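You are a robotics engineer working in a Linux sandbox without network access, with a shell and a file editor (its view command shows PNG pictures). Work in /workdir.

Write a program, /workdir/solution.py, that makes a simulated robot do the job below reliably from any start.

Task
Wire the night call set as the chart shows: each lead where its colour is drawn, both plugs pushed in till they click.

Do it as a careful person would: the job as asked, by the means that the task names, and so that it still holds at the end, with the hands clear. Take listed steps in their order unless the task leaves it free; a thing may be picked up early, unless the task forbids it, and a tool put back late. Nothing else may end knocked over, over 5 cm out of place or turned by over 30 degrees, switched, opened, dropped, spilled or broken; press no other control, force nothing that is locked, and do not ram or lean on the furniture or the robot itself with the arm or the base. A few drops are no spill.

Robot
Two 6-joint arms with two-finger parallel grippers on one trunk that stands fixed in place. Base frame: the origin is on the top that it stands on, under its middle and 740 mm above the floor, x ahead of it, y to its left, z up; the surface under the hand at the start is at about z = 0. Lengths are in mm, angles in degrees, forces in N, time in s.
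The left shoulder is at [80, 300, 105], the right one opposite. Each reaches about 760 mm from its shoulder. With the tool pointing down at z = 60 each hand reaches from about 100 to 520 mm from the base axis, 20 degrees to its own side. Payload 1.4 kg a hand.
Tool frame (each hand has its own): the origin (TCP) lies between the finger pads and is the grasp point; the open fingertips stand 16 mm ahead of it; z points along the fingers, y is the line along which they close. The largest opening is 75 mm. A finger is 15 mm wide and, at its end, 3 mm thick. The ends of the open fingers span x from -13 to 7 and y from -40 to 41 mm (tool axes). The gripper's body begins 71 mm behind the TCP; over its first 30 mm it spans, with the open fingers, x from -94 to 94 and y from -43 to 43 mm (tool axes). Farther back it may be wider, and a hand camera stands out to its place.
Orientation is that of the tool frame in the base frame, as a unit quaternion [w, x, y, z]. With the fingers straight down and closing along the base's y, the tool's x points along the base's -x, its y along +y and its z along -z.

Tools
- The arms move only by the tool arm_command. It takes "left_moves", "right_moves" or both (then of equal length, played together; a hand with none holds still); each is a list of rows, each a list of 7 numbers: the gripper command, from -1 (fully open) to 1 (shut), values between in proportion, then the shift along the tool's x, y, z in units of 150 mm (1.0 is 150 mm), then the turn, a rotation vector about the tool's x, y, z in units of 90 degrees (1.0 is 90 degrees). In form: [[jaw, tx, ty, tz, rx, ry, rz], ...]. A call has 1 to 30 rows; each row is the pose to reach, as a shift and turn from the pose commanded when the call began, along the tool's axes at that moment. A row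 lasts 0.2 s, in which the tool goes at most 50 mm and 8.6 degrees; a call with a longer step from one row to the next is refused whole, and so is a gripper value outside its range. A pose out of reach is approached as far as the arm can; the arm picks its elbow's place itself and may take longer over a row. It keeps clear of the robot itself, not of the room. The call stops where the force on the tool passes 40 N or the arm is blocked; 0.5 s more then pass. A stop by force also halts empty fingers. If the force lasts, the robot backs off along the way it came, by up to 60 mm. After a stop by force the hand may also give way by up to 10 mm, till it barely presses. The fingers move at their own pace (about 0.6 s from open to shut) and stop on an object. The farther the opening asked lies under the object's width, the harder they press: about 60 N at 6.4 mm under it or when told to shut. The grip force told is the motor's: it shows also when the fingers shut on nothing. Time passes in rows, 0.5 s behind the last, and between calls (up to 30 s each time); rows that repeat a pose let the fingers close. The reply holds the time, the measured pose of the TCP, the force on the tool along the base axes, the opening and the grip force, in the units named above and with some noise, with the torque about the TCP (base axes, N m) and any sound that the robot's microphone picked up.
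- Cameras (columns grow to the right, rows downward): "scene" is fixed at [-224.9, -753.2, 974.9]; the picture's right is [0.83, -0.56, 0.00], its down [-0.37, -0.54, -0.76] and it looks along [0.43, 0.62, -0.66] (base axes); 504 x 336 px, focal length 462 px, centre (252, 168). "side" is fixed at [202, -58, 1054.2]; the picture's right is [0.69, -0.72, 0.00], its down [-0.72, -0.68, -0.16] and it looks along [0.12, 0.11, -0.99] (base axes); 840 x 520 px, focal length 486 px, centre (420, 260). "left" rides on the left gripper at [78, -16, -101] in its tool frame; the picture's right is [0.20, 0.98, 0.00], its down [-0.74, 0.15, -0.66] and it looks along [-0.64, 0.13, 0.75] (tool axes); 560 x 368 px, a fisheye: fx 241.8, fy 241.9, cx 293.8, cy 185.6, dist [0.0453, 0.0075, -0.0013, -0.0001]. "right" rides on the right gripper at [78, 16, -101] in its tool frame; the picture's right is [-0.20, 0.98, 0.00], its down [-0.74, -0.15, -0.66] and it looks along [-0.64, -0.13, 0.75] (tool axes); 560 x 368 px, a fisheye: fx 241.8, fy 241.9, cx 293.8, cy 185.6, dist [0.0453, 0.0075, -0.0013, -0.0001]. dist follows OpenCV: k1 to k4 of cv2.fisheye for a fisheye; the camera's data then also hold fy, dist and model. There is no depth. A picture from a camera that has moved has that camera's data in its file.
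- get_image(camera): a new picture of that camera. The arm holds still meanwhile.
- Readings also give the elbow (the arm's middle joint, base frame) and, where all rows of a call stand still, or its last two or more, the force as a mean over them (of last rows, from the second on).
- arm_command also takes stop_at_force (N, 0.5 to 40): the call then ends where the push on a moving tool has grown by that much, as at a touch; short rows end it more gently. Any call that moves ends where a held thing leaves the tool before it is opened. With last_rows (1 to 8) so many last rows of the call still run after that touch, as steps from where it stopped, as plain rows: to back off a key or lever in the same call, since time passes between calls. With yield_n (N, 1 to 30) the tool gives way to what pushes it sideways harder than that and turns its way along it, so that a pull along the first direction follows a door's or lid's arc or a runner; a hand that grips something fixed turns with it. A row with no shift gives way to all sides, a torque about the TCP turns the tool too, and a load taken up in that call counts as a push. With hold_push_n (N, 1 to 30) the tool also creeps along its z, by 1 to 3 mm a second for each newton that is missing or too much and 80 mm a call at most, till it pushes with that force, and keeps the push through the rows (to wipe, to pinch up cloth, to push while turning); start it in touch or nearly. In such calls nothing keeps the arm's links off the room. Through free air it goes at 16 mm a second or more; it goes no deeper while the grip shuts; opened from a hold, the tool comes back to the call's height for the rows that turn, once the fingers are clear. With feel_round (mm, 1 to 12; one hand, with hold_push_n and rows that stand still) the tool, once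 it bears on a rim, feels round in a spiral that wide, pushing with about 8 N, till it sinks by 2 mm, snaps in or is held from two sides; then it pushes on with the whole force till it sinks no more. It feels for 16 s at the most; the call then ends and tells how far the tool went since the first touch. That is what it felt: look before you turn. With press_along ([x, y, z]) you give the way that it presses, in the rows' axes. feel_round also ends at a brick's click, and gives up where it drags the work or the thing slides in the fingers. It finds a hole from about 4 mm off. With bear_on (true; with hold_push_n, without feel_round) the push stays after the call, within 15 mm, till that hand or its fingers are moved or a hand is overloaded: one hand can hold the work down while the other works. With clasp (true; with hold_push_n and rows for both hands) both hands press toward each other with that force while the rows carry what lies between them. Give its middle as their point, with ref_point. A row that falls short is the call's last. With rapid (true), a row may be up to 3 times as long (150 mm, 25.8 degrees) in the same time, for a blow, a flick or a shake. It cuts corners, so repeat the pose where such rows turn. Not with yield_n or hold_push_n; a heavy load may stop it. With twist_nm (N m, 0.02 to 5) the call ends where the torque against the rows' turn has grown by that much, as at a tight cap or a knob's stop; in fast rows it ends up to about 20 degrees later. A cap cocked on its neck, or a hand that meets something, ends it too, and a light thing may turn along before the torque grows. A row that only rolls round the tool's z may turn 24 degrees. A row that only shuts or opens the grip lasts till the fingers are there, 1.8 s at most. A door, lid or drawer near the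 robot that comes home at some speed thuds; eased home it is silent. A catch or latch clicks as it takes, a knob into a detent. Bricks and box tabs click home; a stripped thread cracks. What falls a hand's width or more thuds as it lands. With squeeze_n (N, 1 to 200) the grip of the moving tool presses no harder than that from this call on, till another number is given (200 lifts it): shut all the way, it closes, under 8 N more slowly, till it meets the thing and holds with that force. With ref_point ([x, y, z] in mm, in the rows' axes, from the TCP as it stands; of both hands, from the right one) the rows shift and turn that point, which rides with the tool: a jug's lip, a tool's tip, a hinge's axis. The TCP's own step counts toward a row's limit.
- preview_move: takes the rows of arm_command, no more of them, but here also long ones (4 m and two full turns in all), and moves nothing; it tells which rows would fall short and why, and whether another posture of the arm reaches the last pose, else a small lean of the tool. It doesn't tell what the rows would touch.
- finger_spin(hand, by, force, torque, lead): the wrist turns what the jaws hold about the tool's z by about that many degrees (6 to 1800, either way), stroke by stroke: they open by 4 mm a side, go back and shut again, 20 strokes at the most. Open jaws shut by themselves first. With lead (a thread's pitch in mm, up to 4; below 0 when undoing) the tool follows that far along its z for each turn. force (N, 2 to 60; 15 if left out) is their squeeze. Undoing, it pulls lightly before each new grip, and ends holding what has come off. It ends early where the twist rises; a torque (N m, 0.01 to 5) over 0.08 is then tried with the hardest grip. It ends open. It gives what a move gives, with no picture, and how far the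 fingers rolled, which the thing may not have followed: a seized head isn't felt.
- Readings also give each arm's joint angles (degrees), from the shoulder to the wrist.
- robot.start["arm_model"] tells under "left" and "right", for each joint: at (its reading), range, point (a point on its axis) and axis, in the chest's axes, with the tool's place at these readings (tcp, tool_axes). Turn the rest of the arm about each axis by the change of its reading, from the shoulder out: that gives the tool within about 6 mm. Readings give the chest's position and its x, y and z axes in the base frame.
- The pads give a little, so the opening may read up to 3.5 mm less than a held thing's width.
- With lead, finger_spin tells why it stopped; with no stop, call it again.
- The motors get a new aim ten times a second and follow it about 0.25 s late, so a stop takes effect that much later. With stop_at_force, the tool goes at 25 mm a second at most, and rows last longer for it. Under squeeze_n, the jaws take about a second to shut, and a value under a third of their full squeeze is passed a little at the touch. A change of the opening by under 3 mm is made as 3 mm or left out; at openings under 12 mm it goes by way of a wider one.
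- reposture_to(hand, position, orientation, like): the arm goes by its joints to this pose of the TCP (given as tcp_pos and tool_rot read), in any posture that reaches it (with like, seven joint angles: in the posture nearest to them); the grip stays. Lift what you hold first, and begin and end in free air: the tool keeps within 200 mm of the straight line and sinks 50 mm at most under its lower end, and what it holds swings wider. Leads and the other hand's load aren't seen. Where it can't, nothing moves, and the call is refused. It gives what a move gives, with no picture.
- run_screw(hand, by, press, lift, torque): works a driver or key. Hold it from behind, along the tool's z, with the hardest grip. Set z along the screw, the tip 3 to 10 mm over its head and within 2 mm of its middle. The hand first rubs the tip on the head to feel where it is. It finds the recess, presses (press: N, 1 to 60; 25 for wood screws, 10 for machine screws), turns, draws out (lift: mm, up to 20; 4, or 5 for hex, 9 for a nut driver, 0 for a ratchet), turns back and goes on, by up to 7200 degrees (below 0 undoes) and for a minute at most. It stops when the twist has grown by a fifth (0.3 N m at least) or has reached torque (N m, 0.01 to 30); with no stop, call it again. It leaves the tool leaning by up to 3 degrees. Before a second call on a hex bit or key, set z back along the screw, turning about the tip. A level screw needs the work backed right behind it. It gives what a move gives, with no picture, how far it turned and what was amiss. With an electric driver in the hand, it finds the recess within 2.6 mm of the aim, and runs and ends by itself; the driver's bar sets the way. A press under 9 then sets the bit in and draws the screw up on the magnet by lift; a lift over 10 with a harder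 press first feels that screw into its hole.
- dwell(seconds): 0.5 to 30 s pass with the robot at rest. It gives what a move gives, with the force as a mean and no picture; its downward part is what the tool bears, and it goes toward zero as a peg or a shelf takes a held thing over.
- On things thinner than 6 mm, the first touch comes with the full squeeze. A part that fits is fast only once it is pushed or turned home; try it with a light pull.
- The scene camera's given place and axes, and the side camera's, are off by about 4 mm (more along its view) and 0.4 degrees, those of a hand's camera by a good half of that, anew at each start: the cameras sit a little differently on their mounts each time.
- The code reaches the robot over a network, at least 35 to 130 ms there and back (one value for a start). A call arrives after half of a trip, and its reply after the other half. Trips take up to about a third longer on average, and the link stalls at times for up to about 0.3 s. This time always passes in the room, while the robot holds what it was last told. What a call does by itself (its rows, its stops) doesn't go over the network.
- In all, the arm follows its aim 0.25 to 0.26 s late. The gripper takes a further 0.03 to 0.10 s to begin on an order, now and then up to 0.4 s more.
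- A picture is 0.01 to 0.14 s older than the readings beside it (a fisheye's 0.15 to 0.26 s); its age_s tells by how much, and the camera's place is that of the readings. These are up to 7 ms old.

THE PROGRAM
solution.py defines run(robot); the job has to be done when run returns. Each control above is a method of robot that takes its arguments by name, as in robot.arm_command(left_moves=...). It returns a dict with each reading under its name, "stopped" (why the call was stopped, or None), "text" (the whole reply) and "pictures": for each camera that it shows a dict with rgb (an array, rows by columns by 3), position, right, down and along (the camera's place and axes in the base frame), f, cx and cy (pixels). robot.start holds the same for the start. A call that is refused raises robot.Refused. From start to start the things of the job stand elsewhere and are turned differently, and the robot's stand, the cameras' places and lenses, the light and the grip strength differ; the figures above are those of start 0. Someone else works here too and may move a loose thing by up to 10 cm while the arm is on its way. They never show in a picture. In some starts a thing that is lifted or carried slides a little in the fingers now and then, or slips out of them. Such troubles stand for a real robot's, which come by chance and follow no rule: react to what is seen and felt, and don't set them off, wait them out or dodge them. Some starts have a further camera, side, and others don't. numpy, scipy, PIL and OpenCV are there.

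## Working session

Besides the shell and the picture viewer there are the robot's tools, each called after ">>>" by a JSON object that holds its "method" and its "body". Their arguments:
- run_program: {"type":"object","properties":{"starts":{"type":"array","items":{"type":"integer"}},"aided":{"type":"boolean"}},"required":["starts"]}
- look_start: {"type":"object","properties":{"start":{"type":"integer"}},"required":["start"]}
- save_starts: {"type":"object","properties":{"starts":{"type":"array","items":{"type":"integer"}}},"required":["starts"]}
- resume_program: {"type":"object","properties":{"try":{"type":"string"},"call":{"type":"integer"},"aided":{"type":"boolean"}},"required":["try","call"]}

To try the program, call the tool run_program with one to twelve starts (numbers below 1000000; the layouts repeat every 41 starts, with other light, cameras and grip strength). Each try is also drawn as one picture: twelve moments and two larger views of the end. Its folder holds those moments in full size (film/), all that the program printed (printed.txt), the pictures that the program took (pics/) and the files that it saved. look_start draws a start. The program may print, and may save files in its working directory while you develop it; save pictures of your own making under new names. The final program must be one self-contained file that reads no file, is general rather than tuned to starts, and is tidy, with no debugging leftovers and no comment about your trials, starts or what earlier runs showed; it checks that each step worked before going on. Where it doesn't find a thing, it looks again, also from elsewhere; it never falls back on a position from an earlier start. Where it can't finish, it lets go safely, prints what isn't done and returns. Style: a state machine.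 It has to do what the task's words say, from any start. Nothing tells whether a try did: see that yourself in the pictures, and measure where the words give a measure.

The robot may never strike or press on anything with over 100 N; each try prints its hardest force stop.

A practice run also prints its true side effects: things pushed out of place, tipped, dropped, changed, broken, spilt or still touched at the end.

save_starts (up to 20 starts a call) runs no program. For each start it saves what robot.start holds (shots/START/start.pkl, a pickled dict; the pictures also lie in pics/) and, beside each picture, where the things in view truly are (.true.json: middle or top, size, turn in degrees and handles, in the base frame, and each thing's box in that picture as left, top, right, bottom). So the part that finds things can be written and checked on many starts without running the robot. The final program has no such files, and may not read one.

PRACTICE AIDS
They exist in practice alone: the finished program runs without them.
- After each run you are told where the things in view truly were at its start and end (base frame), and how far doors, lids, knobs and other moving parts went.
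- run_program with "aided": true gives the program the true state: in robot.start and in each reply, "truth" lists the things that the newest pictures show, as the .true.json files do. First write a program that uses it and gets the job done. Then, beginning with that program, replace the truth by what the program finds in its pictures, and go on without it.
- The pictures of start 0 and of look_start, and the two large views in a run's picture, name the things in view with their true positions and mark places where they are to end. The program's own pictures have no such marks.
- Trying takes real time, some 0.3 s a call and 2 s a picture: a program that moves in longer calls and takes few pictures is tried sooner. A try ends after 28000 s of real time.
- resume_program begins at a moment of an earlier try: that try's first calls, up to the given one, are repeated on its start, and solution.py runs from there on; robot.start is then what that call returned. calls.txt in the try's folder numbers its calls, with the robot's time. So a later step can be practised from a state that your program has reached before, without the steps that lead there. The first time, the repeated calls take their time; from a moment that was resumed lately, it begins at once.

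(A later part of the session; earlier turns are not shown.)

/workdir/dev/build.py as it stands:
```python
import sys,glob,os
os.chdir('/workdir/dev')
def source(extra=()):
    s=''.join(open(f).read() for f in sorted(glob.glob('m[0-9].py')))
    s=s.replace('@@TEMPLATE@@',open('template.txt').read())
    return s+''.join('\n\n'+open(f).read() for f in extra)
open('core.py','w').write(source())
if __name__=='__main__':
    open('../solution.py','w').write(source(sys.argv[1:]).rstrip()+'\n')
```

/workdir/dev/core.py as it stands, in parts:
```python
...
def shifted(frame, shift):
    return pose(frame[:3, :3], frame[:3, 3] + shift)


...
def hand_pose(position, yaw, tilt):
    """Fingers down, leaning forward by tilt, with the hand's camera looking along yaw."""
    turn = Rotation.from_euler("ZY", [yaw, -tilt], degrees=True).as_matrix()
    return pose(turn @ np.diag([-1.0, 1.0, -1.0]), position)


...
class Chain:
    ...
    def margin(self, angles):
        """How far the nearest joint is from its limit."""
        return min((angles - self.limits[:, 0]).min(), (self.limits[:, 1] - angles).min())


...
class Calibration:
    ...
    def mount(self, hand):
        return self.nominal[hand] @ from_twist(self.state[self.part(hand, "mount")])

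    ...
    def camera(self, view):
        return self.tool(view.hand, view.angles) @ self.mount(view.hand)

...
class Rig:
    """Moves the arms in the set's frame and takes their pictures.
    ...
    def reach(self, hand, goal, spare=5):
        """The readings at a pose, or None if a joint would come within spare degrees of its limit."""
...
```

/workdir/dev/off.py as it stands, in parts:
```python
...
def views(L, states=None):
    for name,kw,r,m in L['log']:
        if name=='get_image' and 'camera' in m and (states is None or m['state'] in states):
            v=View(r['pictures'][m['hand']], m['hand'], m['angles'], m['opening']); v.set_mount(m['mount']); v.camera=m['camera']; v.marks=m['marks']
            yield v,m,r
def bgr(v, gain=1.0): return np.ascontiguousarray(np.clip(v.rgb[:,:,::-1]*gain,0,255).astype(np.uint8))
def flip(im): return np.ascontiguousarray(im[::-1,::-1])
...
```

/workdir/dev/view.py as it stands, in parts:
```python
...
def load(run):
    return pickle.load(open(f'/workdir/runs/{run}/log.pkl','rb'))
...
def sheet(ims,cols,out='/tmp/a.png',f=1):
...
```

```bash
cd /workdir; ls; ls runs runs/011_start0 shots | head -100; cat runs/011_start0/printed.txt | head -150; cat dev/e9.py; cat runs/013_start0/printed.txt | head -80
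```

```text
dev
pics
runs
shots
solution.py
start0
runs:
003_start0
004_start0
005_start0
006_start0
007_start0
008_start0
009_start0
010_start0
011_start0
012_start0
013_start0

runs/011_start0:
calls.txt
film
film.png
log.pkl
pics
printed.txt
solution.py

shots:
0
1
10
11
12
13
14
15
16
17
18
19
2
20
21
22
23
24
25
26
27
28
29
3
4
5
6
7
8
9
#0 t0 cpu1.6 find_set: 
#0 t8 cpu4.0 survey: bla(-73,-46,22 f0.99) bla(-95,7,22 f0.96) blu(-185,-138,-17 f0.98) blu(-163,-73,-17 f0.98) gre(-176,323,9 f0.99) gre(-165,256,8 f0.99) red(-117,119,17 f0.99) red(-139,196,15 f0.97) yel(-74,-241,4 f0.97) yel(-83,-166,3 f0.96) marks [0, 0, 0, 0]
#6 t8 cpu0.1 choose: right yellow(-83,-166,3) way 0 -> 8
#6 t14 cpu0.2 approach: [ -77.8 -170.9] yaw 2.9 fit 0.97 cord 1.00 way 0
#8 t18 cpu0.2 grip: held [-2.4  0.  -0.7  0.   0.6  0. ] w 10.9 corner z 1.2
     look carry marks 14 tip [-14.2   1.6   0. ] turn [ 0.2 -0.1  0.1] [([439.0, -230.0, 42.0], 0.0, 0)]
#13 t21 cpu0.1 carry: 
     look align marks 14 tip [-4.1 -0.3 -1.3] turn [0.1 0.  0. ] [([450.0, -232.0, 41.0], 0.0, 0)]
     look align marks 14 tip [-4.2 -0.3 -0.6] turn [-0.   0.3 -0.1] [([449.0, -232.0, 42.0], 0.0, 0)]
#15 t26 cpu0.2 align: 
     lean -1.0 1 -> tip [-1.4  0.3 -0.2] pitch 0.2 F [-7.6, -1.6, -0.3] 
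     lean 0.0 7 -> tip [ 4.9 -0.5  0.8] pitch -0.7 F [-11.7, -0.7, -2.6] 
     look push marks 12 tip [ 3.1  0.4 -0.6] turn [ 0.2 -0.4  0.2] [([457.0, -231.0, 42.0], 0.0, 1)]
     lean 5.7 9 -> tip [ 7.1 -0.5  1.3] pitch -0.9 F [-10.5, 0.5, -0.4] 
     lean 7.6 11 -> tip [ 9.9 -0.4  1.7] pitch -0.9 F [-14.8, -0.3, -3.6] CLICK
     lean 8.1 0 -> tip [8.  0.8 0.1] pitch -0.3 F [1.8, -0.4, -2.2] CLICK
#19 t32 cpu0.1 push: 
#25 t35 cpu0.1 release: 
#28 t41 cpu1.7 survey: bla(-98,15,22 f0.99) bla(-70,-50,22 f0.98) blu(-183,-139,-17 f0.98) blu(-160,-77,-18 f0.98) gre(-173,326,9 f0.99) gre(-162,259,8 f0.99) red(-116,123,18 f0.99) red(-138,187,18 f0.99) marks [14, 0, 9, 10]
#34 t41 cpu0.1 choose: left black(-70,-50,22) way 0 -> 3
#34 t45 cpu0.2 approach: [-69.8 -51.4] yaw 20.8 fit 0.96 cord 1.00 way 1
#36 t49 cpu0.2 grip: held [ 0.2  0.  -1.2  0.   0.3  0. ] w 10.7 corner z 1.3
     look carry marks 29 tip [-16.5  -2.9   3.7] turn [-0.1 -0.5 -0.8] [([435.0, 71.0, 46.0], 0.0, 1)]
#41 t52 cpu0.1 carry: 
     look align marks 25 tip [-5.   0.1 -2. ] turn [-0.1  0.1 -0.2] [([446.0, 74.0, 41.0], 0.0, 0)]
     look align marks 25 tip [-2.4  0.2  0.8] turn [ 0.2 -0.1  0.3] [([449.0, 74.0, 44.0], 1.0, 0)]
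#43 t57 cpu0.2 align: 
     lean -1.0 1 -> tip [0.3 0.8 0.9] pitch -0.1 F [-6.8, 3.3, -1.5] 
     lean 0.0 7 -> tip [3.4 0.8 0.3] pitch -0.4 F [-11.8, 3.1, -2.1] 
     look push marks 25 tip [ 2.   0.  -0.6] turn [ 0.2 -0.1 -0.2] [([453.0, 74.0, 43.0], 0.0, 0)]
     lean 4.2 9 -> tip [ 5.5  0.4 -0.2] pitch -0.6 F [-16.0, 5.2, -3.7] 
     lean 6.0 11 -> tip [6.8 0.6 0.4] pitch -0.6 F [-10.2, -0.7, -0.1] 
     lean 6.9 13 -> tip [7.9 0.5 0.4] pitch -0.7 F [-14.5, 1.8, -2.0] 
     lean 7.7 15 -> tip [10.9  0.8  1.1] pitch -1.1 F [-16.4, 0.5, -4.3] CLICK
     lean 8.4 0 -> tip [ 7.3  0.1 -1.1] pitch -0.1 F [-6.6, 5.3, -2.5] CLICK
#47 t66 cpu0.1 push: 
#55 t69 cpu0.1 release: 
#58 t75 cpu1.4 survey: bla(-82,23,-14 f0.99) blu(-183,-139,-17 f0.98) blu(-160,-77,-18 f0.98) gre(-173,326,9 f0.99) gre(-162,259,9 f0.99) red(-114,124,18 f0.99) red(-136,188,18 f0.99) marks [13, 9, 14, 0]
#64 t75 cpu0.1 choose: left black(-82,23,-14) way 0 -> 0
#64 t79 cpu0.3 approach: [-83.1  23.6] yaw -15.5 fit 0.93 cord 1.00 way 3
#66 t84 cpu0.2 grip: held [-0.9  0.  -0.6  0.  -0.2  0. ] w 10.7 corner z 0.7
     look carry marks 14 tip [-12.9  -6.7  -0.6] turn [-0.9  0.2 -0.5] [([438.0, 309.0, 43.0], 0.0, 0), ([459.0, 74.0, 42.0], -1.0, 0)]
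#71 t88 cpu0.1 carry: 
     look align marks 11 tip [-2.   0.6  1. ] turn [-0.1 -0.2  0.1] [([449.0, 316.0, 44.0], 0.0, 0), ([459.0, 74.0, 42.0], -1.0, 0)]
     look align marks 12 tip [-4.5 -0.4 -0.1] turn [ 0.2 -0.2  0.1] [([446.0, 315.0, 43.0], 0.0, 0), ([459.0, 74.0, 42.0], -1.0, 0)]
#73 t93 cpu0.2 align: 
     lean -1.0 1 -> tip [0.8 0.3 0.9] pitch -0.2 F [-9.0, 0.5, -1.4] 
     lean 0.0 7 -> tip [ 2.9 -0.5  1.7] pitch -0.6 F [-7.6, 0.9, -1.2] 
     look push marks 10 tip [ 1.8 -0.6 -0.1] turn [ 0.2 -0.3 -0. ] [([452.0, 315.0, 43.0], 0.0, 0), ([459.0, 74.0, 42.0], -1.0, 0)]
     lean 3.7 9 -> tip [ 5.4 -0.4  0.6] pitch -0.9 F [-9.3, 0.0, -0.9] 
     lean 5.9 11 -> tip [ 7.  -0.3  1. ] pitch -1.0 F [-18.5, 0.1, -1.5] 
     lean 7.1 13 -> tip [ 8.4 -1.2  1.3] pitch -1.0 F [-12.4, 0.1, -1.5] 
     lean 8.2 15 -> tip [ 9.2 -0.8  1.6] pitch -1.1 F [-20.4, -1.5, -4.5] 
     lean 8.7 17 -> tip [13.  -0.7  1.9] pitch -1.6 F [-17.2, -1.3, -3.2] CLICK
     lean 10.1 0 -> tip [ 9.2  0.5 -0.8] pitch -0.5 F [-4.4, -0.5, -3.5] CLICK
#77 t103 cpu0.1 push: 
#86 t107 cpu0.1 release: 
#89 t113 cpu1.2 survey: blu(-182,-139,-17 f0.98) blu(-160,-78,-17 f0.98) gre(-174,326,9 f0.99) gre(-162,259,9 f0.99) red(-137,189,14 f0.99) red(-118,155,17 f0.98) marks [12, 9, 13, 0]
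#95 t113 cpu0.1 choose: left blue(-160,-78,-17) way 0 -> 2
#95 t117 cpu0.2 approach: [-159.2  -77.2] yaw -18.4 fit 0.98 cord 1.00 way 0
#97 t122 cpu0.2 grip: held [ 1.3  0.  -1.4  0.   0.1  0. ] w 13.2 corner z 1.8
     look carry marks 26 tip [-15.2  -1.    0.2] turn [-0.3  0.2 -0.1] [([424.0, 117.0, 43.0], 0.0, 0)]
#102 t125 cpu0.1 carry: 
     look align marks 27 tip [-2.5 -0.8 -1. ] turn [-0.1 -0.1 -0.2] [([437.0, 117.0, 42.0], 0.0, 0)]
     look align marks 27 tip [-4.5 -0.3  0.2] turn [ 0.1 -0.1  0. ] [([435.0, 117.0, 43.0], 0.0, 0)]
#104 t130 cpu0.2 align: 
     lean -1.0 1 -> tip [1.8 0.9 2. ] pitch -0.3 F [-0.6, -0.6, 0.1] 
     lean 0.0 7 -> tip [4.5 1.1 0.9] pitch -0.5 F [-6.3, -0.6, -0.2] 
     lean 6.0 9 -> tip [14.1  1.   2.2] pitch -2.1 F [-7.4, 0.5, -3.7] 
     lean 15.0 9 -> tip [21.3  0.8  2.2] pitch -2.0 F [-11.8, 2.4, -3.9] 
     lean 18.0 15 -> tip [24.5  1.1  2.9] pitch -2.2 F [-19.6, 2.4, -3.7] 
     lean 18.0 20 -> tip [35.2  1.6  4.4] pitch -3.7 F [-19.9, 0.9, -5.5] CLICK
     lean 18.0 22 -> tip [35.6  1.7  4.7] pitch -3.8 F [-24.0, 4.0, -6.5] CLICK
e [ -2.2  -1.6  -4.9 -21.1   7.9  -0.2] tcp 140.04757129691419
     look push marks 23 tip [31.7  0.1  1.6] turn [-0.2 -3.1  0.9] [([470.0, 118.0, 42.0], 0.0, 0)]
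#108 t139 cpu0.2 push: 
FILLED [0, 3, 8] troubles 0 rounds 4
def run(robot):
    L = pickle.load(open('/workdir/runs/005_start0/log.pkl','rb'))
    spy = Spy(robot); spy.start = L['log'][0][2]
    rig = Rig(spy); rig.__dict__.update(L['rig']); cal = rig.calibration; cal.state = L['state']; cal.spread = L['spread']; cal.last_angles = dict(rig.angles)
    rig.take([e[2] for e in L['log'] if e[0]=='arm_command'][-1])
    h='right'; held = L['held']; k = KINDS['yellow']; ch = rig.chains[h]
    def tip(): return apply(rig.tool(h) @ held, [k.tip,0,0]) - [0,-315,42.2]
    def show(tag):
        e = rig.aim[h]-rig.angles[h]; d = to_twist(inverse(ch.tool_at(rig.aim[h])) @ ch.tool_at(rig.angles[h]))
        print(tag, 't', rig.reading['clock'], 'tip', tip(), 'pitch %.1f' % to_twist(rig.tool(h) @ held)[4], 'e', e, 'tcp %.0f rot %.1f' % (np.linalg.norm(d[:3]), np.linalg.norm(d[3:])), 'F', rig.reading[h+'_ft_force'], rig.reading['stopped'], rig.clicked)
    def aim(d, F): return rig.pushing(h, facing(9, k, held, [d,0,0]), apply(held,[k.tip,0,0]), [F,0,0])
    def lean(d, F, rows=2, rest=0, **kw):
        try: rig.send({h: np.linspace(rig.aim[h], aim(d,F), rows+1)[1:]}, rest, **kw)
        except Trouble: pass
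        show('lean %s %s' % (F, kw)); return not rig.reading['stopped']
    def tau():
        J = ch.jacobian(rig.angles[h]); r = rig.reading
        t = -(J[:3].T @ np.array(r[h+'_ft_force'])*57.296/1000 + J[3:].T @ np.array(r[h+'_ft_torque'])); print('    tau', np.round(t,2).tolist(), 'K', t/np.radians(rig.aim[h]-rig.angles[h]))
    def sync():
        T = ch.tool_at(rig.angles[h]); x,y,z,w = Rotation.from_matrix(T[:3,:3]).as_quat()
        r = spy.reposture_to(hand=h, position=list(map(float,T[:3,3])), orientation=[w,x,y,z], like=spy.log[-1][2][h+'_joint angles']); rig.aim[h] = rig.angles[h]; rig.take(r); show('reposture'); print([l for l in r['text'].split('\n') if not l.startswith(('left','right_','chest'))])
    lean(1,0); lean(3,7,4); tau(); lean(8,14); tau(); lean(11,18); tau(); lean(11,22); tau()
    along = lambda: [float(v) for v in (cal.set_pose()[:3,0] @ ch.tool_at(rig.aim[h])[:3,:3])]
    for F in (22, 25, 28, 30):
        try: rig.send({h:[rig.aim[h]]}, 7, hold_push_n=F, press_along=along())
        except Trouble: pass
        show('hold %d' % F); tau()
        if rig.reading['stopped']: break
    sync(); tau()
    rig.send({h:[rig.aim[h]]}); show('still')
    rig.set_jaw(h,25); show('open')
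    rig.move({h:[shifted(rig.tool(h),[-20,0,60])]},pace=15,touching=True); show('up')
    sync()
lean 0 {} t 27.5 tip [-2.4  1.3 -0.2] pitch 0.1 e [-0.   0.4 -0.5 -0.2 -0.1  0.2] tcp 3 rot 0.4 F [-4.0, -0.8, -0.1] None False
lean 7 {} t 28.9 tip [7.5 1.6 1.4] pitch -1.6 e [ 0.1 -0.3 -2.2 -7.8 -0.2  0.1] tcp 51 rot 10.2 F [-6.6, 0.0, -1.8] None False
    tau [0.06, -1.2, -2.86, -1.87, -0.06, 0.04] K [ 63.  228.5  76.1  13.8  19.4  19.9]
lean 14 {} t 29.9 tip [15.1  2.3  2.5] pitch -2.4 e [  0.1  -0.5  -4.1 -16.4  -0.4   0. ] tcp 104 rot 21.0 F [-20.0, -0.2, -6.3] None True
    tau [0.32, -3.35, -8.3, -5.12, -0.22, 0.08] K [ 241.   391.3  115.9   17.9   36.  1199.7]
lean 18 {} t 30.9 tip [15.8  1.7  3.3] pitch -2.3 e [  0.2  -0.2  -5.3 -22.2  -0.5  -0. ] tcp 137 rot 27.7 F [-21.7, 0.4, -1.5] None True
    tau [0.17, -1.64, -7.23, -5.07, -0.01, -0.08] K [ 41.4 435.1  77.8  13.1   1.  429.3]
lean 22 {} t 31.9 tip [16.9  2.4  3.9] pitch -2.5 e [  0.2  -0.4  -6.2 -27.5  -0.6  -0.1] tcp 167 rot 34.1 F [-27.7, 0.1, -3.9] None True
    tau [0.34, -2.87, -9.92, -6.69, -0.14, -0.01] K [ 88.  378.   92.   13.9  14.3   6. ]
hold 22 t 33.4 tip [11.7  1.   0.5] pitch -0.2 e [ 0.2 -0.3  0.3 -0.2  0.   0.1] tcp 1 rot 0.2 F [-0.4, 0.6, -4.6] stopped in row 5 (right hand): the arm was blocked; the commanded pose is now the measured one True
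    tau [-0.26, -1.88, -1.78, -0.65, 0.03, 0.04] K [ -83.5  358.1 -326.4  149.9   54.5   20.9]
reposture t 34.3 tip [11.7  0.6  0.3] pitch -0.2 e [ 0.1 -0.  -0.   0.   0.   0.1] tcp 0 rot 0.0 F [-1.1, 0.0, 0.8] None True
['clock: 34.3', 'stops so far: 1']
    tau [0.05, 0.37, 0.04, -0.06, -0.04, -0.01] K [   40.7 -1104.7   -99.3   -81.7   -64.1    -8.9]
still t 35.1 tip [11.7  0.7  0.3] pitch -0.2 e [ 0. -0. -0.  0.  0.  0.] tcp 0 rot 0.0 F [-0.4, -0.7, 0.6] None True
open t 36.3 tip [11.7  0.6  0.3] pitch -0.2 e [ 0.1 -0.  -0.   0.   0.   0.1] tcp 0 rot 0.0 F [0.7, -1.0, 0.0] None True
up t 38.1 tip [-8.3  0.3 58.8] pitch -0.2 e [-0.1 -0.8 -0.6  0.5 -0.1 -0.3] tcp 8 rot 0.9 F [0.7, 0.1, -2.7] None True
reposture t 39.0 tip [-8.4  1.  58.2] pitch -0.0 e [-0.1 -0.1 -0.  -0.  -0.1 -0.1] tcp 1 rot 0.1 F [0.0, 0.5, -0.2] None True
['clock: 39.0', 'stops so far: 1']
```

View /workdir/start0/pics/000_side.png

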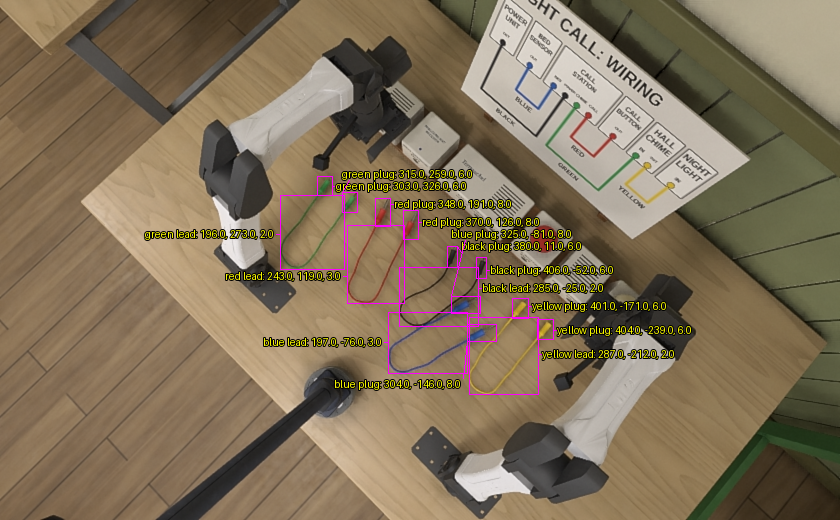

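View /workdir/runs/011_start0/film.png

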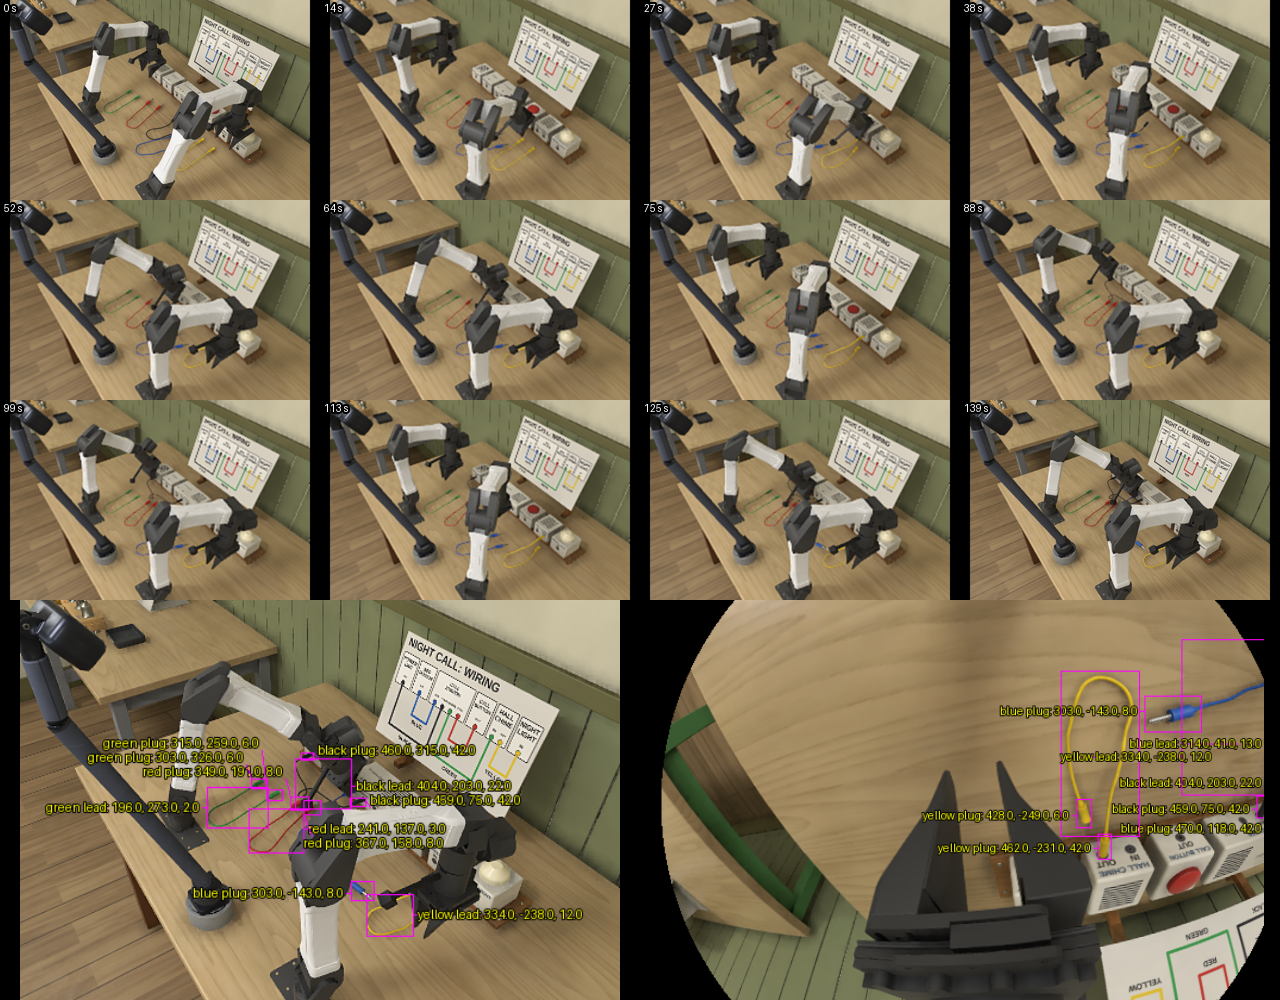

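```bash
cd /workdir/dev; cat > t14.py <<'E'
from off import *
L=load('011_start0')
V=[v for v,m,r in views(L,['survey'])]
print([ (v.hand, v.camera[:3,3].round()) for v in V[-4:]])
ims=[flip(bgr(v,1.2)) for v in V[-4:]]
V2=[v for v,m,r in views(L,['carry'])]
ims+=[flip(bgr(v,1.2)) for v in V2[1:]]
ims+=[flip(bgr(v,1.2)) for v,m,r in views(L,['release'])][1:2]
sheet(ims,2)
E
python3 t14.py
```

```text
[('left', array([-282.,   78.,  253.])), ('right', array([-284., -275.,  251.])), ('left', array([-285.,  274.,  253.])), ('right', array([-285.,  -77.,  252.]))]
```

View /tmp/a.png

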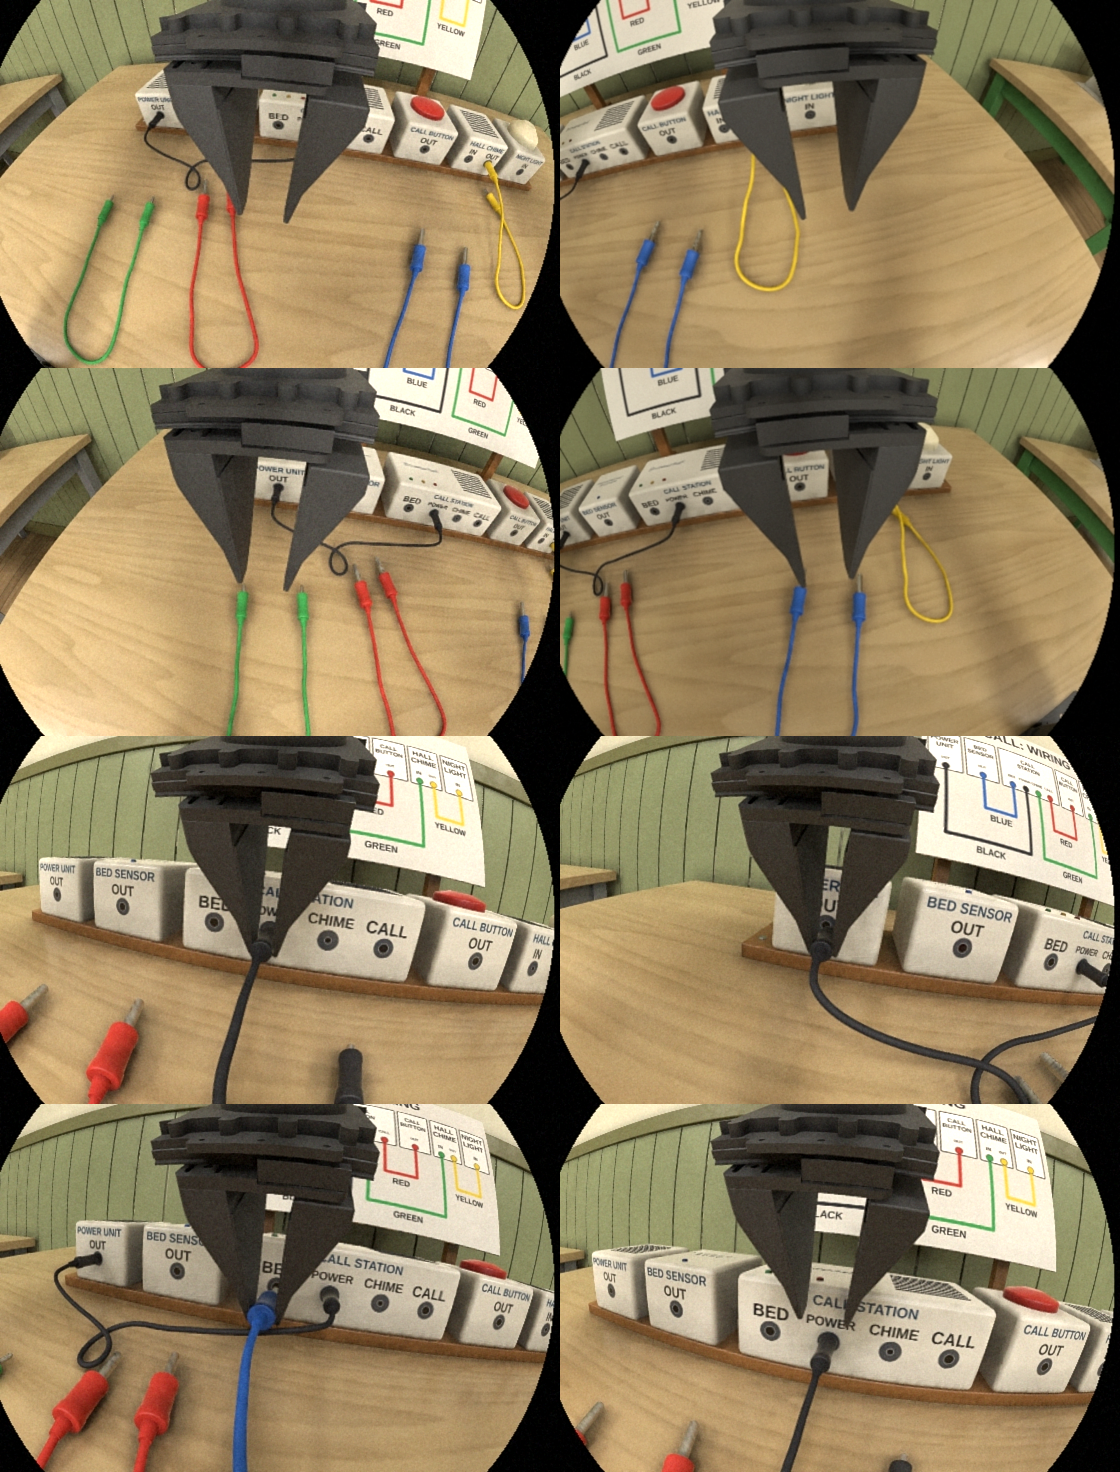

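```bash
cd /workdir/dev; cat > t15.py <<'E'
from off import *
L=load('011_start0')
class R: start=L['log'][0][2]
rig=Rig(R); cal=rig.calibration
print(rig.chains['left'].limits.T)
for sx,sy in ((403,-50),(403,150),(487,-50),(487,150)):
  cal.state[:2]=sx,sy
  print('set',sx,sy)
  for cx,cz,t in ((-255,300,6),(-240,300,3),(-240,280,-20),(-220,280,-25),(-150,260,0),(-120,240,-10),(-150,300,75),(-100,300,60)):
    out=[]
    for h,y in (('left',290),('left',95),('left',0),('right',0),('right',-95),('right',-290)):
        T=hand_pose([0,0,0],0,t); T=shifted(T,[cx,y,cz]-(T@cal.mount(h))[:3,3])
        a=rig.reach(h,T,-50); out.append(None if a is None else int(rig.chains[h].margin(a)))
    print('  ',cx,cz,t,out)
E
python3 t15.py; cat /workdir/shots/0/pics/*left.true.json | head -c 2500
```

```text
[[-148.  -88.    2.  -88.    2. -118.]
 [ 173.  118.  175.   88.  178.  118.]]
set 403 -50
   -255 300 6 [-3, -5, -16, -4, -2, -2]
   -240 300 3 [-3, -6, -19, -5, -3, -3]
   -240 280 -20 [-8, -6, -13, -6, -6, -7]
   -220 280 -25 [-10, -10, -18, -9, -8, -9]
   -150 260 0 [3, -3, None, -2, 2, 3]
   -120 240 -10 [0, -8, None, -7, -1, 0]
   -150 300 75 [55, 34, 27, 35, 49, 55]
   -100 300 60 [44, 34, 10, 35, 41, 44]
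set 403 150
   -255 300 6 [-2, -3, -2, None, -17, -2]
   -240 300 3 [-3, -3, -3, None, -20, -3]
   -240 280 -20 [-6, -8, -6, None, -14, -6]
   -220 280 -25 [-8, -10, -9, None, -18, -8]
   -150 260 0 [1, 3, 2, None, None, 2]
   -120 240 -10 [-2, 0, -1, None, None, -1]
   -150 300 75 [45, 55, 49, None, 27, 48]
   -100 300 60 [40, 44, 41, None, None, 41]
set 487 -50
   -255 300 6 [-1, -10, None, -9, -3, -1]
   -240 300 3 [-4, -14, None, -12, -5, -3]
   -240 280 -20 [-11, -17, None, -16, -11, -10]
   -220 280 -25 [-15, -23, None, -22, -16, -14]
   -150 260 0 [-4, None, None, None, -9, -4]
   -120 240 -10 [-14, None, None, None, None, -14]
   -150 300 75 [63, 45, 36, 46, 59, 63]
   -100 300 60 [45, 31, None, 33, 42, 45]
set 487 150
   -255 300 6 [-4, -1, -3, None, None, -3]
   -240 300 3 [-6, -4, -6, None, None, -5]
   -240 280 -20 [-12, -11, -12, None, None, -11]
   -220 280 -25 [-17, -15, -16, None, None, -16]
   -150 260 0 [-11, -4, -9, None, None, -9]
   -120 240 -10 [None, -14, None, None, None, None]
   -150 300 75 [56, 63, 60, None, 36, 58]
   -100 300 60 [41, 46, 42, None, None, 42]
{"time_s": 0.0, "things": [{"name": "black lead", "centre": [285.0, -25.0, 2.0], "corners": [[386.0, -60.0, 6.0], [360.0, 3.0, 6.0], [218.0, 12.0, 2.0], [219.0, -35.0, 2.0]], "top_z": 6.0, "box": [15, -8, 63, 72]}, {"name": "black plug", "centre": [380.0, 11.0, 6.0], "size": [12.0, 12.0, 48.0], "yaw": -68.0, "tilt": 90, "foot_top_z": [0.0, 12.0], "box": [28, 32, 74, 93]}, {"name": "black plug", "centre": [406.0, -52.0, 6.0], "size": [12.0, 12.0, 48.0], "yaw": -68.0, "tilt": 90, "foot_top_z": [0.0, 13.0], "box": [8, 57, 46, 111]}, {"name": "blue lead", "centre": [197.0, -76.0, 3.0], "corners": [[273.0, -136.0, 7.0], [294.0, -71.0, 7.0], [143.0, -31.0, 2.0], [125.0, -76.0, 2.0]], "top_z": 7.0},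 {"name": "blue plug", "centre": [325.0, -81.0, 8.0], "size": [15.0, 15.0, 69.0], "yaw": -108.0, "tilt": 90, "foot_top_z": [0.0, 15.0]}, {"name": "blue plug", "centre": [304.0, -146.0, 8.0], "size": [15.0, 15.0, 69.0], "yaw": -108.0, "tilt": 90, "foot_top_z": [0.0, 15.0]}, {"name": "red lead", "centre": [243.0, 119.0, 3.0], "corners": [[188.0, 71.0, 2.0], [339.0, 116.0, 7.0], [318.0, 180.0, 7.0], [170.0, 118.0, 2.0]], "top_z": 7.0, "box": [45, -100, 208, 45]}, {"name": "red plug", "centre": [348.0, 191.0, 8.0], "size": [15.0, 15.0, 69.0], "yaw": -71.0, "tilt": 90, "foot_top_z": [0.0, 15.0], "box": [156, -16, 213, 71]}, {"name": "red plug", "centre": [370.0, 126.0, 8.0], "size": [15.0, 15.0, 69.0], "yaw": -71.0, "tilt": 90, "foot_top_z": [0.0, 15.0], "box": [94, 6, 157, 93]}, {"name": "green lead", "centre": [196.0, 273.0, 2.0], "corners": [[135.0, 236.0, 2.0], [291.0, 255.0, 6.0], [279.0, 322.0, 6.0], [128.0, 287.0, 2.0]], "top_z": 6.0, "box": [263, -107, 388, -29]}, {"name": "green plug", "centre": [303.0, 326.0, 6.0], "size": [12.0, 12.0, 53.0], "yaw": -80.0, "tilt": 90, "foot_top_z": [0.0, 12.0], "box": [343, -34, 376, 33]}, {"name": "green plug", "centre": [315.0, 259.0, 6.0], "size": [12.0, 12.0, 53.0], "yaw": -80.0, "tilt": 90, "foot_top_z": [0.0, 12.0], "box": [260, -38, 281, 29]}, {"name": "yellow lead", "centre": [287.0, -212.0, 2.0], "corners": [[223.0, -243.0, 2.0], [380.0, -241.0, 6.0], [376.0, -173.0, 6.0], [217.0, -193.0, 2.0]], "top_z": 6.0}, {"name": "yellow plug", "centre": [401.0, -171.0, 6.0], "size": [12.0, 12.0, 53.0], "yaw": -87.0, "tilt": 90, "foot_top_z": [0.0, 12.0]}, {"name": "yellow plug", "centre": [404.0, -239.0, 6.0], "size": [12.0, 12.0, 53.0], "yaw": -87.0, "tilt": 90, "foot_top_z": [0.0, 12.0]}]}
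```

```bash
cd /workdir/dev; cat > t15.py <<'E'
from off import *
L=load('011_start0')
class R: start=L['log'][0][2]
rig=Rig(R); cal=rig.calibration
for cx,cz in ((-290,300),(-260,280),(-240,260),(-220,240),(-200,220),(-300,220),(-330,220),(-150,220),(-130,200)):
  s='%d %d: '%(cx,cz)
  for sx in (403,487):
    cal.state[:2]=sx,0
    for y in (0,50,120,300,440):
      for t in range(-40,40,2):
        T=hand_pose([0,0,0],0,t); T=shifted(T,[cx,y,cz]-(T@cal.mount('left'))[:3,3])
        if rig.reach('left',T,3) is not None: break
      s+='%3d[%4d %4d]'%(t,cx+cz*np.tan(np.radians(t-3)),cx+cz*np.tan(np.radians(t+31.6)))
    s+=' | '
  print(s)
E
python3 t15.py
```

```text
-290 300:  38[ -79  516] 38[ -79  516] 38[ -79  516] 26[-162  182] 38[ -79  516] |  38[ -79  516] 30[-137  264] 20[-198   88] 16[-220   38] 20[-198   88] | 
-260 280:  34[ -91  357] 18[-184   68] 12[-215    6] 12[-215    6] 12[-215    6] |  30[-117  257] 20[-174   93] 12[-215    6]  6[-245  -44] 10[-225  -11] | 
-240 260:  12[-198    7]  0[-253  -80] -4[-271 -104]  0[-253  -80] -4[-271 -104] |  22[-150  112] 12[-198    7]  4[-235  -53]  0[-253  -80]  4[-235  -53] | 
-220 240:  -2[-240  -83]-12[-284 -134]-16[-302 -152]-12[-284 -134]-16[-302 -152] |  16[-164   42]  6[-207  -35] -2[-240  -83] -6[-258 -105] -2[-240  -83] | 
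-200 220: -12[-258 -121]-20[-293 -154]-24[-312 -170]-22[-302 -162]-24[-312 -170] |  12[-165    9]  2[-203  -53] -6[-234  -94]-12[-258 -121] -6[-234  -94] | 
-300 220: -40[-505 -332]-40[-505 -332]-40[-505 -332]-22[-402 -262]-40[-505 -332] | -16[-375 -238]-24[-412 -270]-26[-421 -278]-24[-412 -270]-28[-432 -286] | 
-330 220: -40[-535 -362]-40[-535 -362]-40[-535 -362]-10[-380 -242]-40[-535 -362] | -28[-462 -316]-34[-495 -339]-34[-495 -339]-26[-451 -308]-34[-495 -339] | 
-150 220:   2[-153   -3] -6[-184  -44]-14[-217  -80]-16[-225  -88]-14[-217  -80] |  24[ -65  171] 14[-107   74]  4[-146    7] -2[-169  -25]  4[-146    7] | 
-130 200:   0[-140   -6]-10[-176  -50]-18[-206  -81]-22[-223  -96]-18[-206  -81] |  24[ -53  162] 12[ -98   60]  2[-133    2] -4[-154  -25]  2[-133    2] | 
```

```bash
cd /workdir/dev; python3 - <<'E'
import pickle,glob,collections
c=collections.Counter()
for f in glob.glob('/workdir/runs/0*/log.pkl'):
    L=pickle.load(open(f,'rb')); L=L['log'] if isinstance(L,dict) else L
    for e in L:
        if isinstance(e[2],dict) and 'text' in e[2]:
            for l in e[2]['text'].split('\n'):
                if not l.startswith(('left_','right_','chest','clock')): c[l[:150]]+=1
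for k,v in c.most_common(40): print(v,k)
L=pickle.load(open('/workdir/runs/011_start0/log.pkl','rb'))['log']
print(L[5][2].keys()); print(L[0][2].keys())
E
ls /workdir/runs/011_start0/pics | head; du -sh /workdir/runs/011_start0; df -h /workdir | tail -1
```

```text
000_left.json
000_left.png
000_right.json
000_right.png
000_scene.json
000_scene.png
000_side.json
000_side.png
002_left.json
002_left.png
56M	/workdir/runs/011_start0
/dev/vda        252G  2.4G   79G   3% /Traceback (most recent call last):
  File "<stdin>", line 4, in <module>
EOFError: Ran out of input
```

```bash
cd /workdir/dev; python3 - <<'E'
import pickle,glob,collections
c=collections.Counter()
for f in glob.glob('/workdir/runs/0*/log.pkl'):
    try: L=pickle.load(open(f,'rb'))
    except Exception: continue
    L=L['log'] if isinstance(L,dict) else L
    for e in L:
        if isinstance(e[2],dict) and 'text' in e[2]:
            for l in e[2]['text'].split('\n'):
                if not l.startswith(('left_','right_','chest','clock')): c[l[:150]]+=1
for k,v in c.most_common(30): print(v,k)
L=pickle.load(open('/workdir/runs/011_start0/log.pkl','rb'))['log']
print(L[5][2].keys()); print(L[0][2].keys()); print([ (e[0], list(e[2]['pictures'])) for e in L[:8]])
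E
head -20 /workdir/runs/011_start0/calls.txt
```

```text
118 taken
67 right joints allow a turn about the tool's z of: [120.0, -120.0]
24 right joints allow a turn about the tool's z of: [110.0, -130.0]
20 left joints allow a turn about the tool's z of: [150.0, -90.0]
13 left joints allow a turn about the tool's z of: [120.0, -120.0]
5 heard: snap
5 left joints allow a turn about the tool's z of: [160.0, -80.0]
4 right joints allow a turn about the tool's z of: [120.0, -110.0]
4 right joints allow a turn about the tool's z of: [80.0, -170.0]
4 right joints allow a turn about the tool's z of: [120.0, -130.0]
4 right joints allow a turn about the tool's z of: [100.0, -140.0]
4 left joints allow a turn about the tool's z of: [150.0, -80.0]
3 right joints allow a turn about the tool's z of: [140.0, -110.0]
3 left joints allow a turn about the tool's z of: [190.0, -40.0]
2 left joints allow a turn about the tool's z of: [170.0, -80.0]
2 left joints allow a turn about the tool's z of: [140.0, -90.0]
1 the right tool went since the first touch: [1.2, 0.1, 3.1]
1 left joints allow a turn about the tool's z of: [100.0, -90.0]
1 left joints allow a turn about the tool's z of: [110.0, -140.0]
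1 left joints allow a turn about the tool's z of: [90.0, -80.0]
1 left joints allow a turn about the tool's z of: [30.0, -80.0]
1 left joints allow a turn about the tool's z of: [200.0, -40.0]
1 left joints allow a turn about the tool's z of: [110.0, -100.0]
1 left joints allow a turn about the tool's z of: [120.0, -110.0]
1 stops so far: 1
1 stopped in row 4 (right hand): the arm was blocked; the commanded pose is now the measured one
1 right joints allow a turn about the tool's z of: [90.0, -150.0]
dict_keys(['stopped', 'text', 'taken', 'truth', 'pictures'])
dict_keys(['stopped', 'text', 'clock', 'left_tcp_pos', 'left_tool_rot', 'left_ft_force', 'left_ft_torque', 'left_grip_width', 'left_grasp_force', 'left_joint angles', 'left_elbow', 'right_tcp_pos', 'right_tool_rot', 'right_ft_force', 'right_ft_torque', 'right_grip_width', 'right_grasp_force', 'right_joint angles', 'right_elbow', 'chest position', 'chest axes', 'truth', 'pictures', 'arm_model'])
[('start', ['scene', 'right', 'left', 'side']), ('arm_command', []), ('get_image', ['left']), ('get_image', ['right']), ('arm_command', []), ('get_image', ['left']), ('get_image', ['right']), ('arm_command', [])]
1 4.3 s arm_command
2 4.4 s get_image
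3 5.3 s get_image
4 8.5 s arm_command
5 8.6 s get_image
6 9.5 s get_image
7 13.9 s arm_command
8 14.0 s get_image
9 15.5 s arm_command
10 16.9 s arm_command
11 17.0 s get_image
12 18.3 s arm_command
13 18.4 s get_image
14 20.9 s arm_command
15 21.1 s get_image
16 23.4 s arm_command
17 23.5 s get_image
18 25.8 s arm_command
19 25.9 s get_image
20 27.2 s arm_command
```

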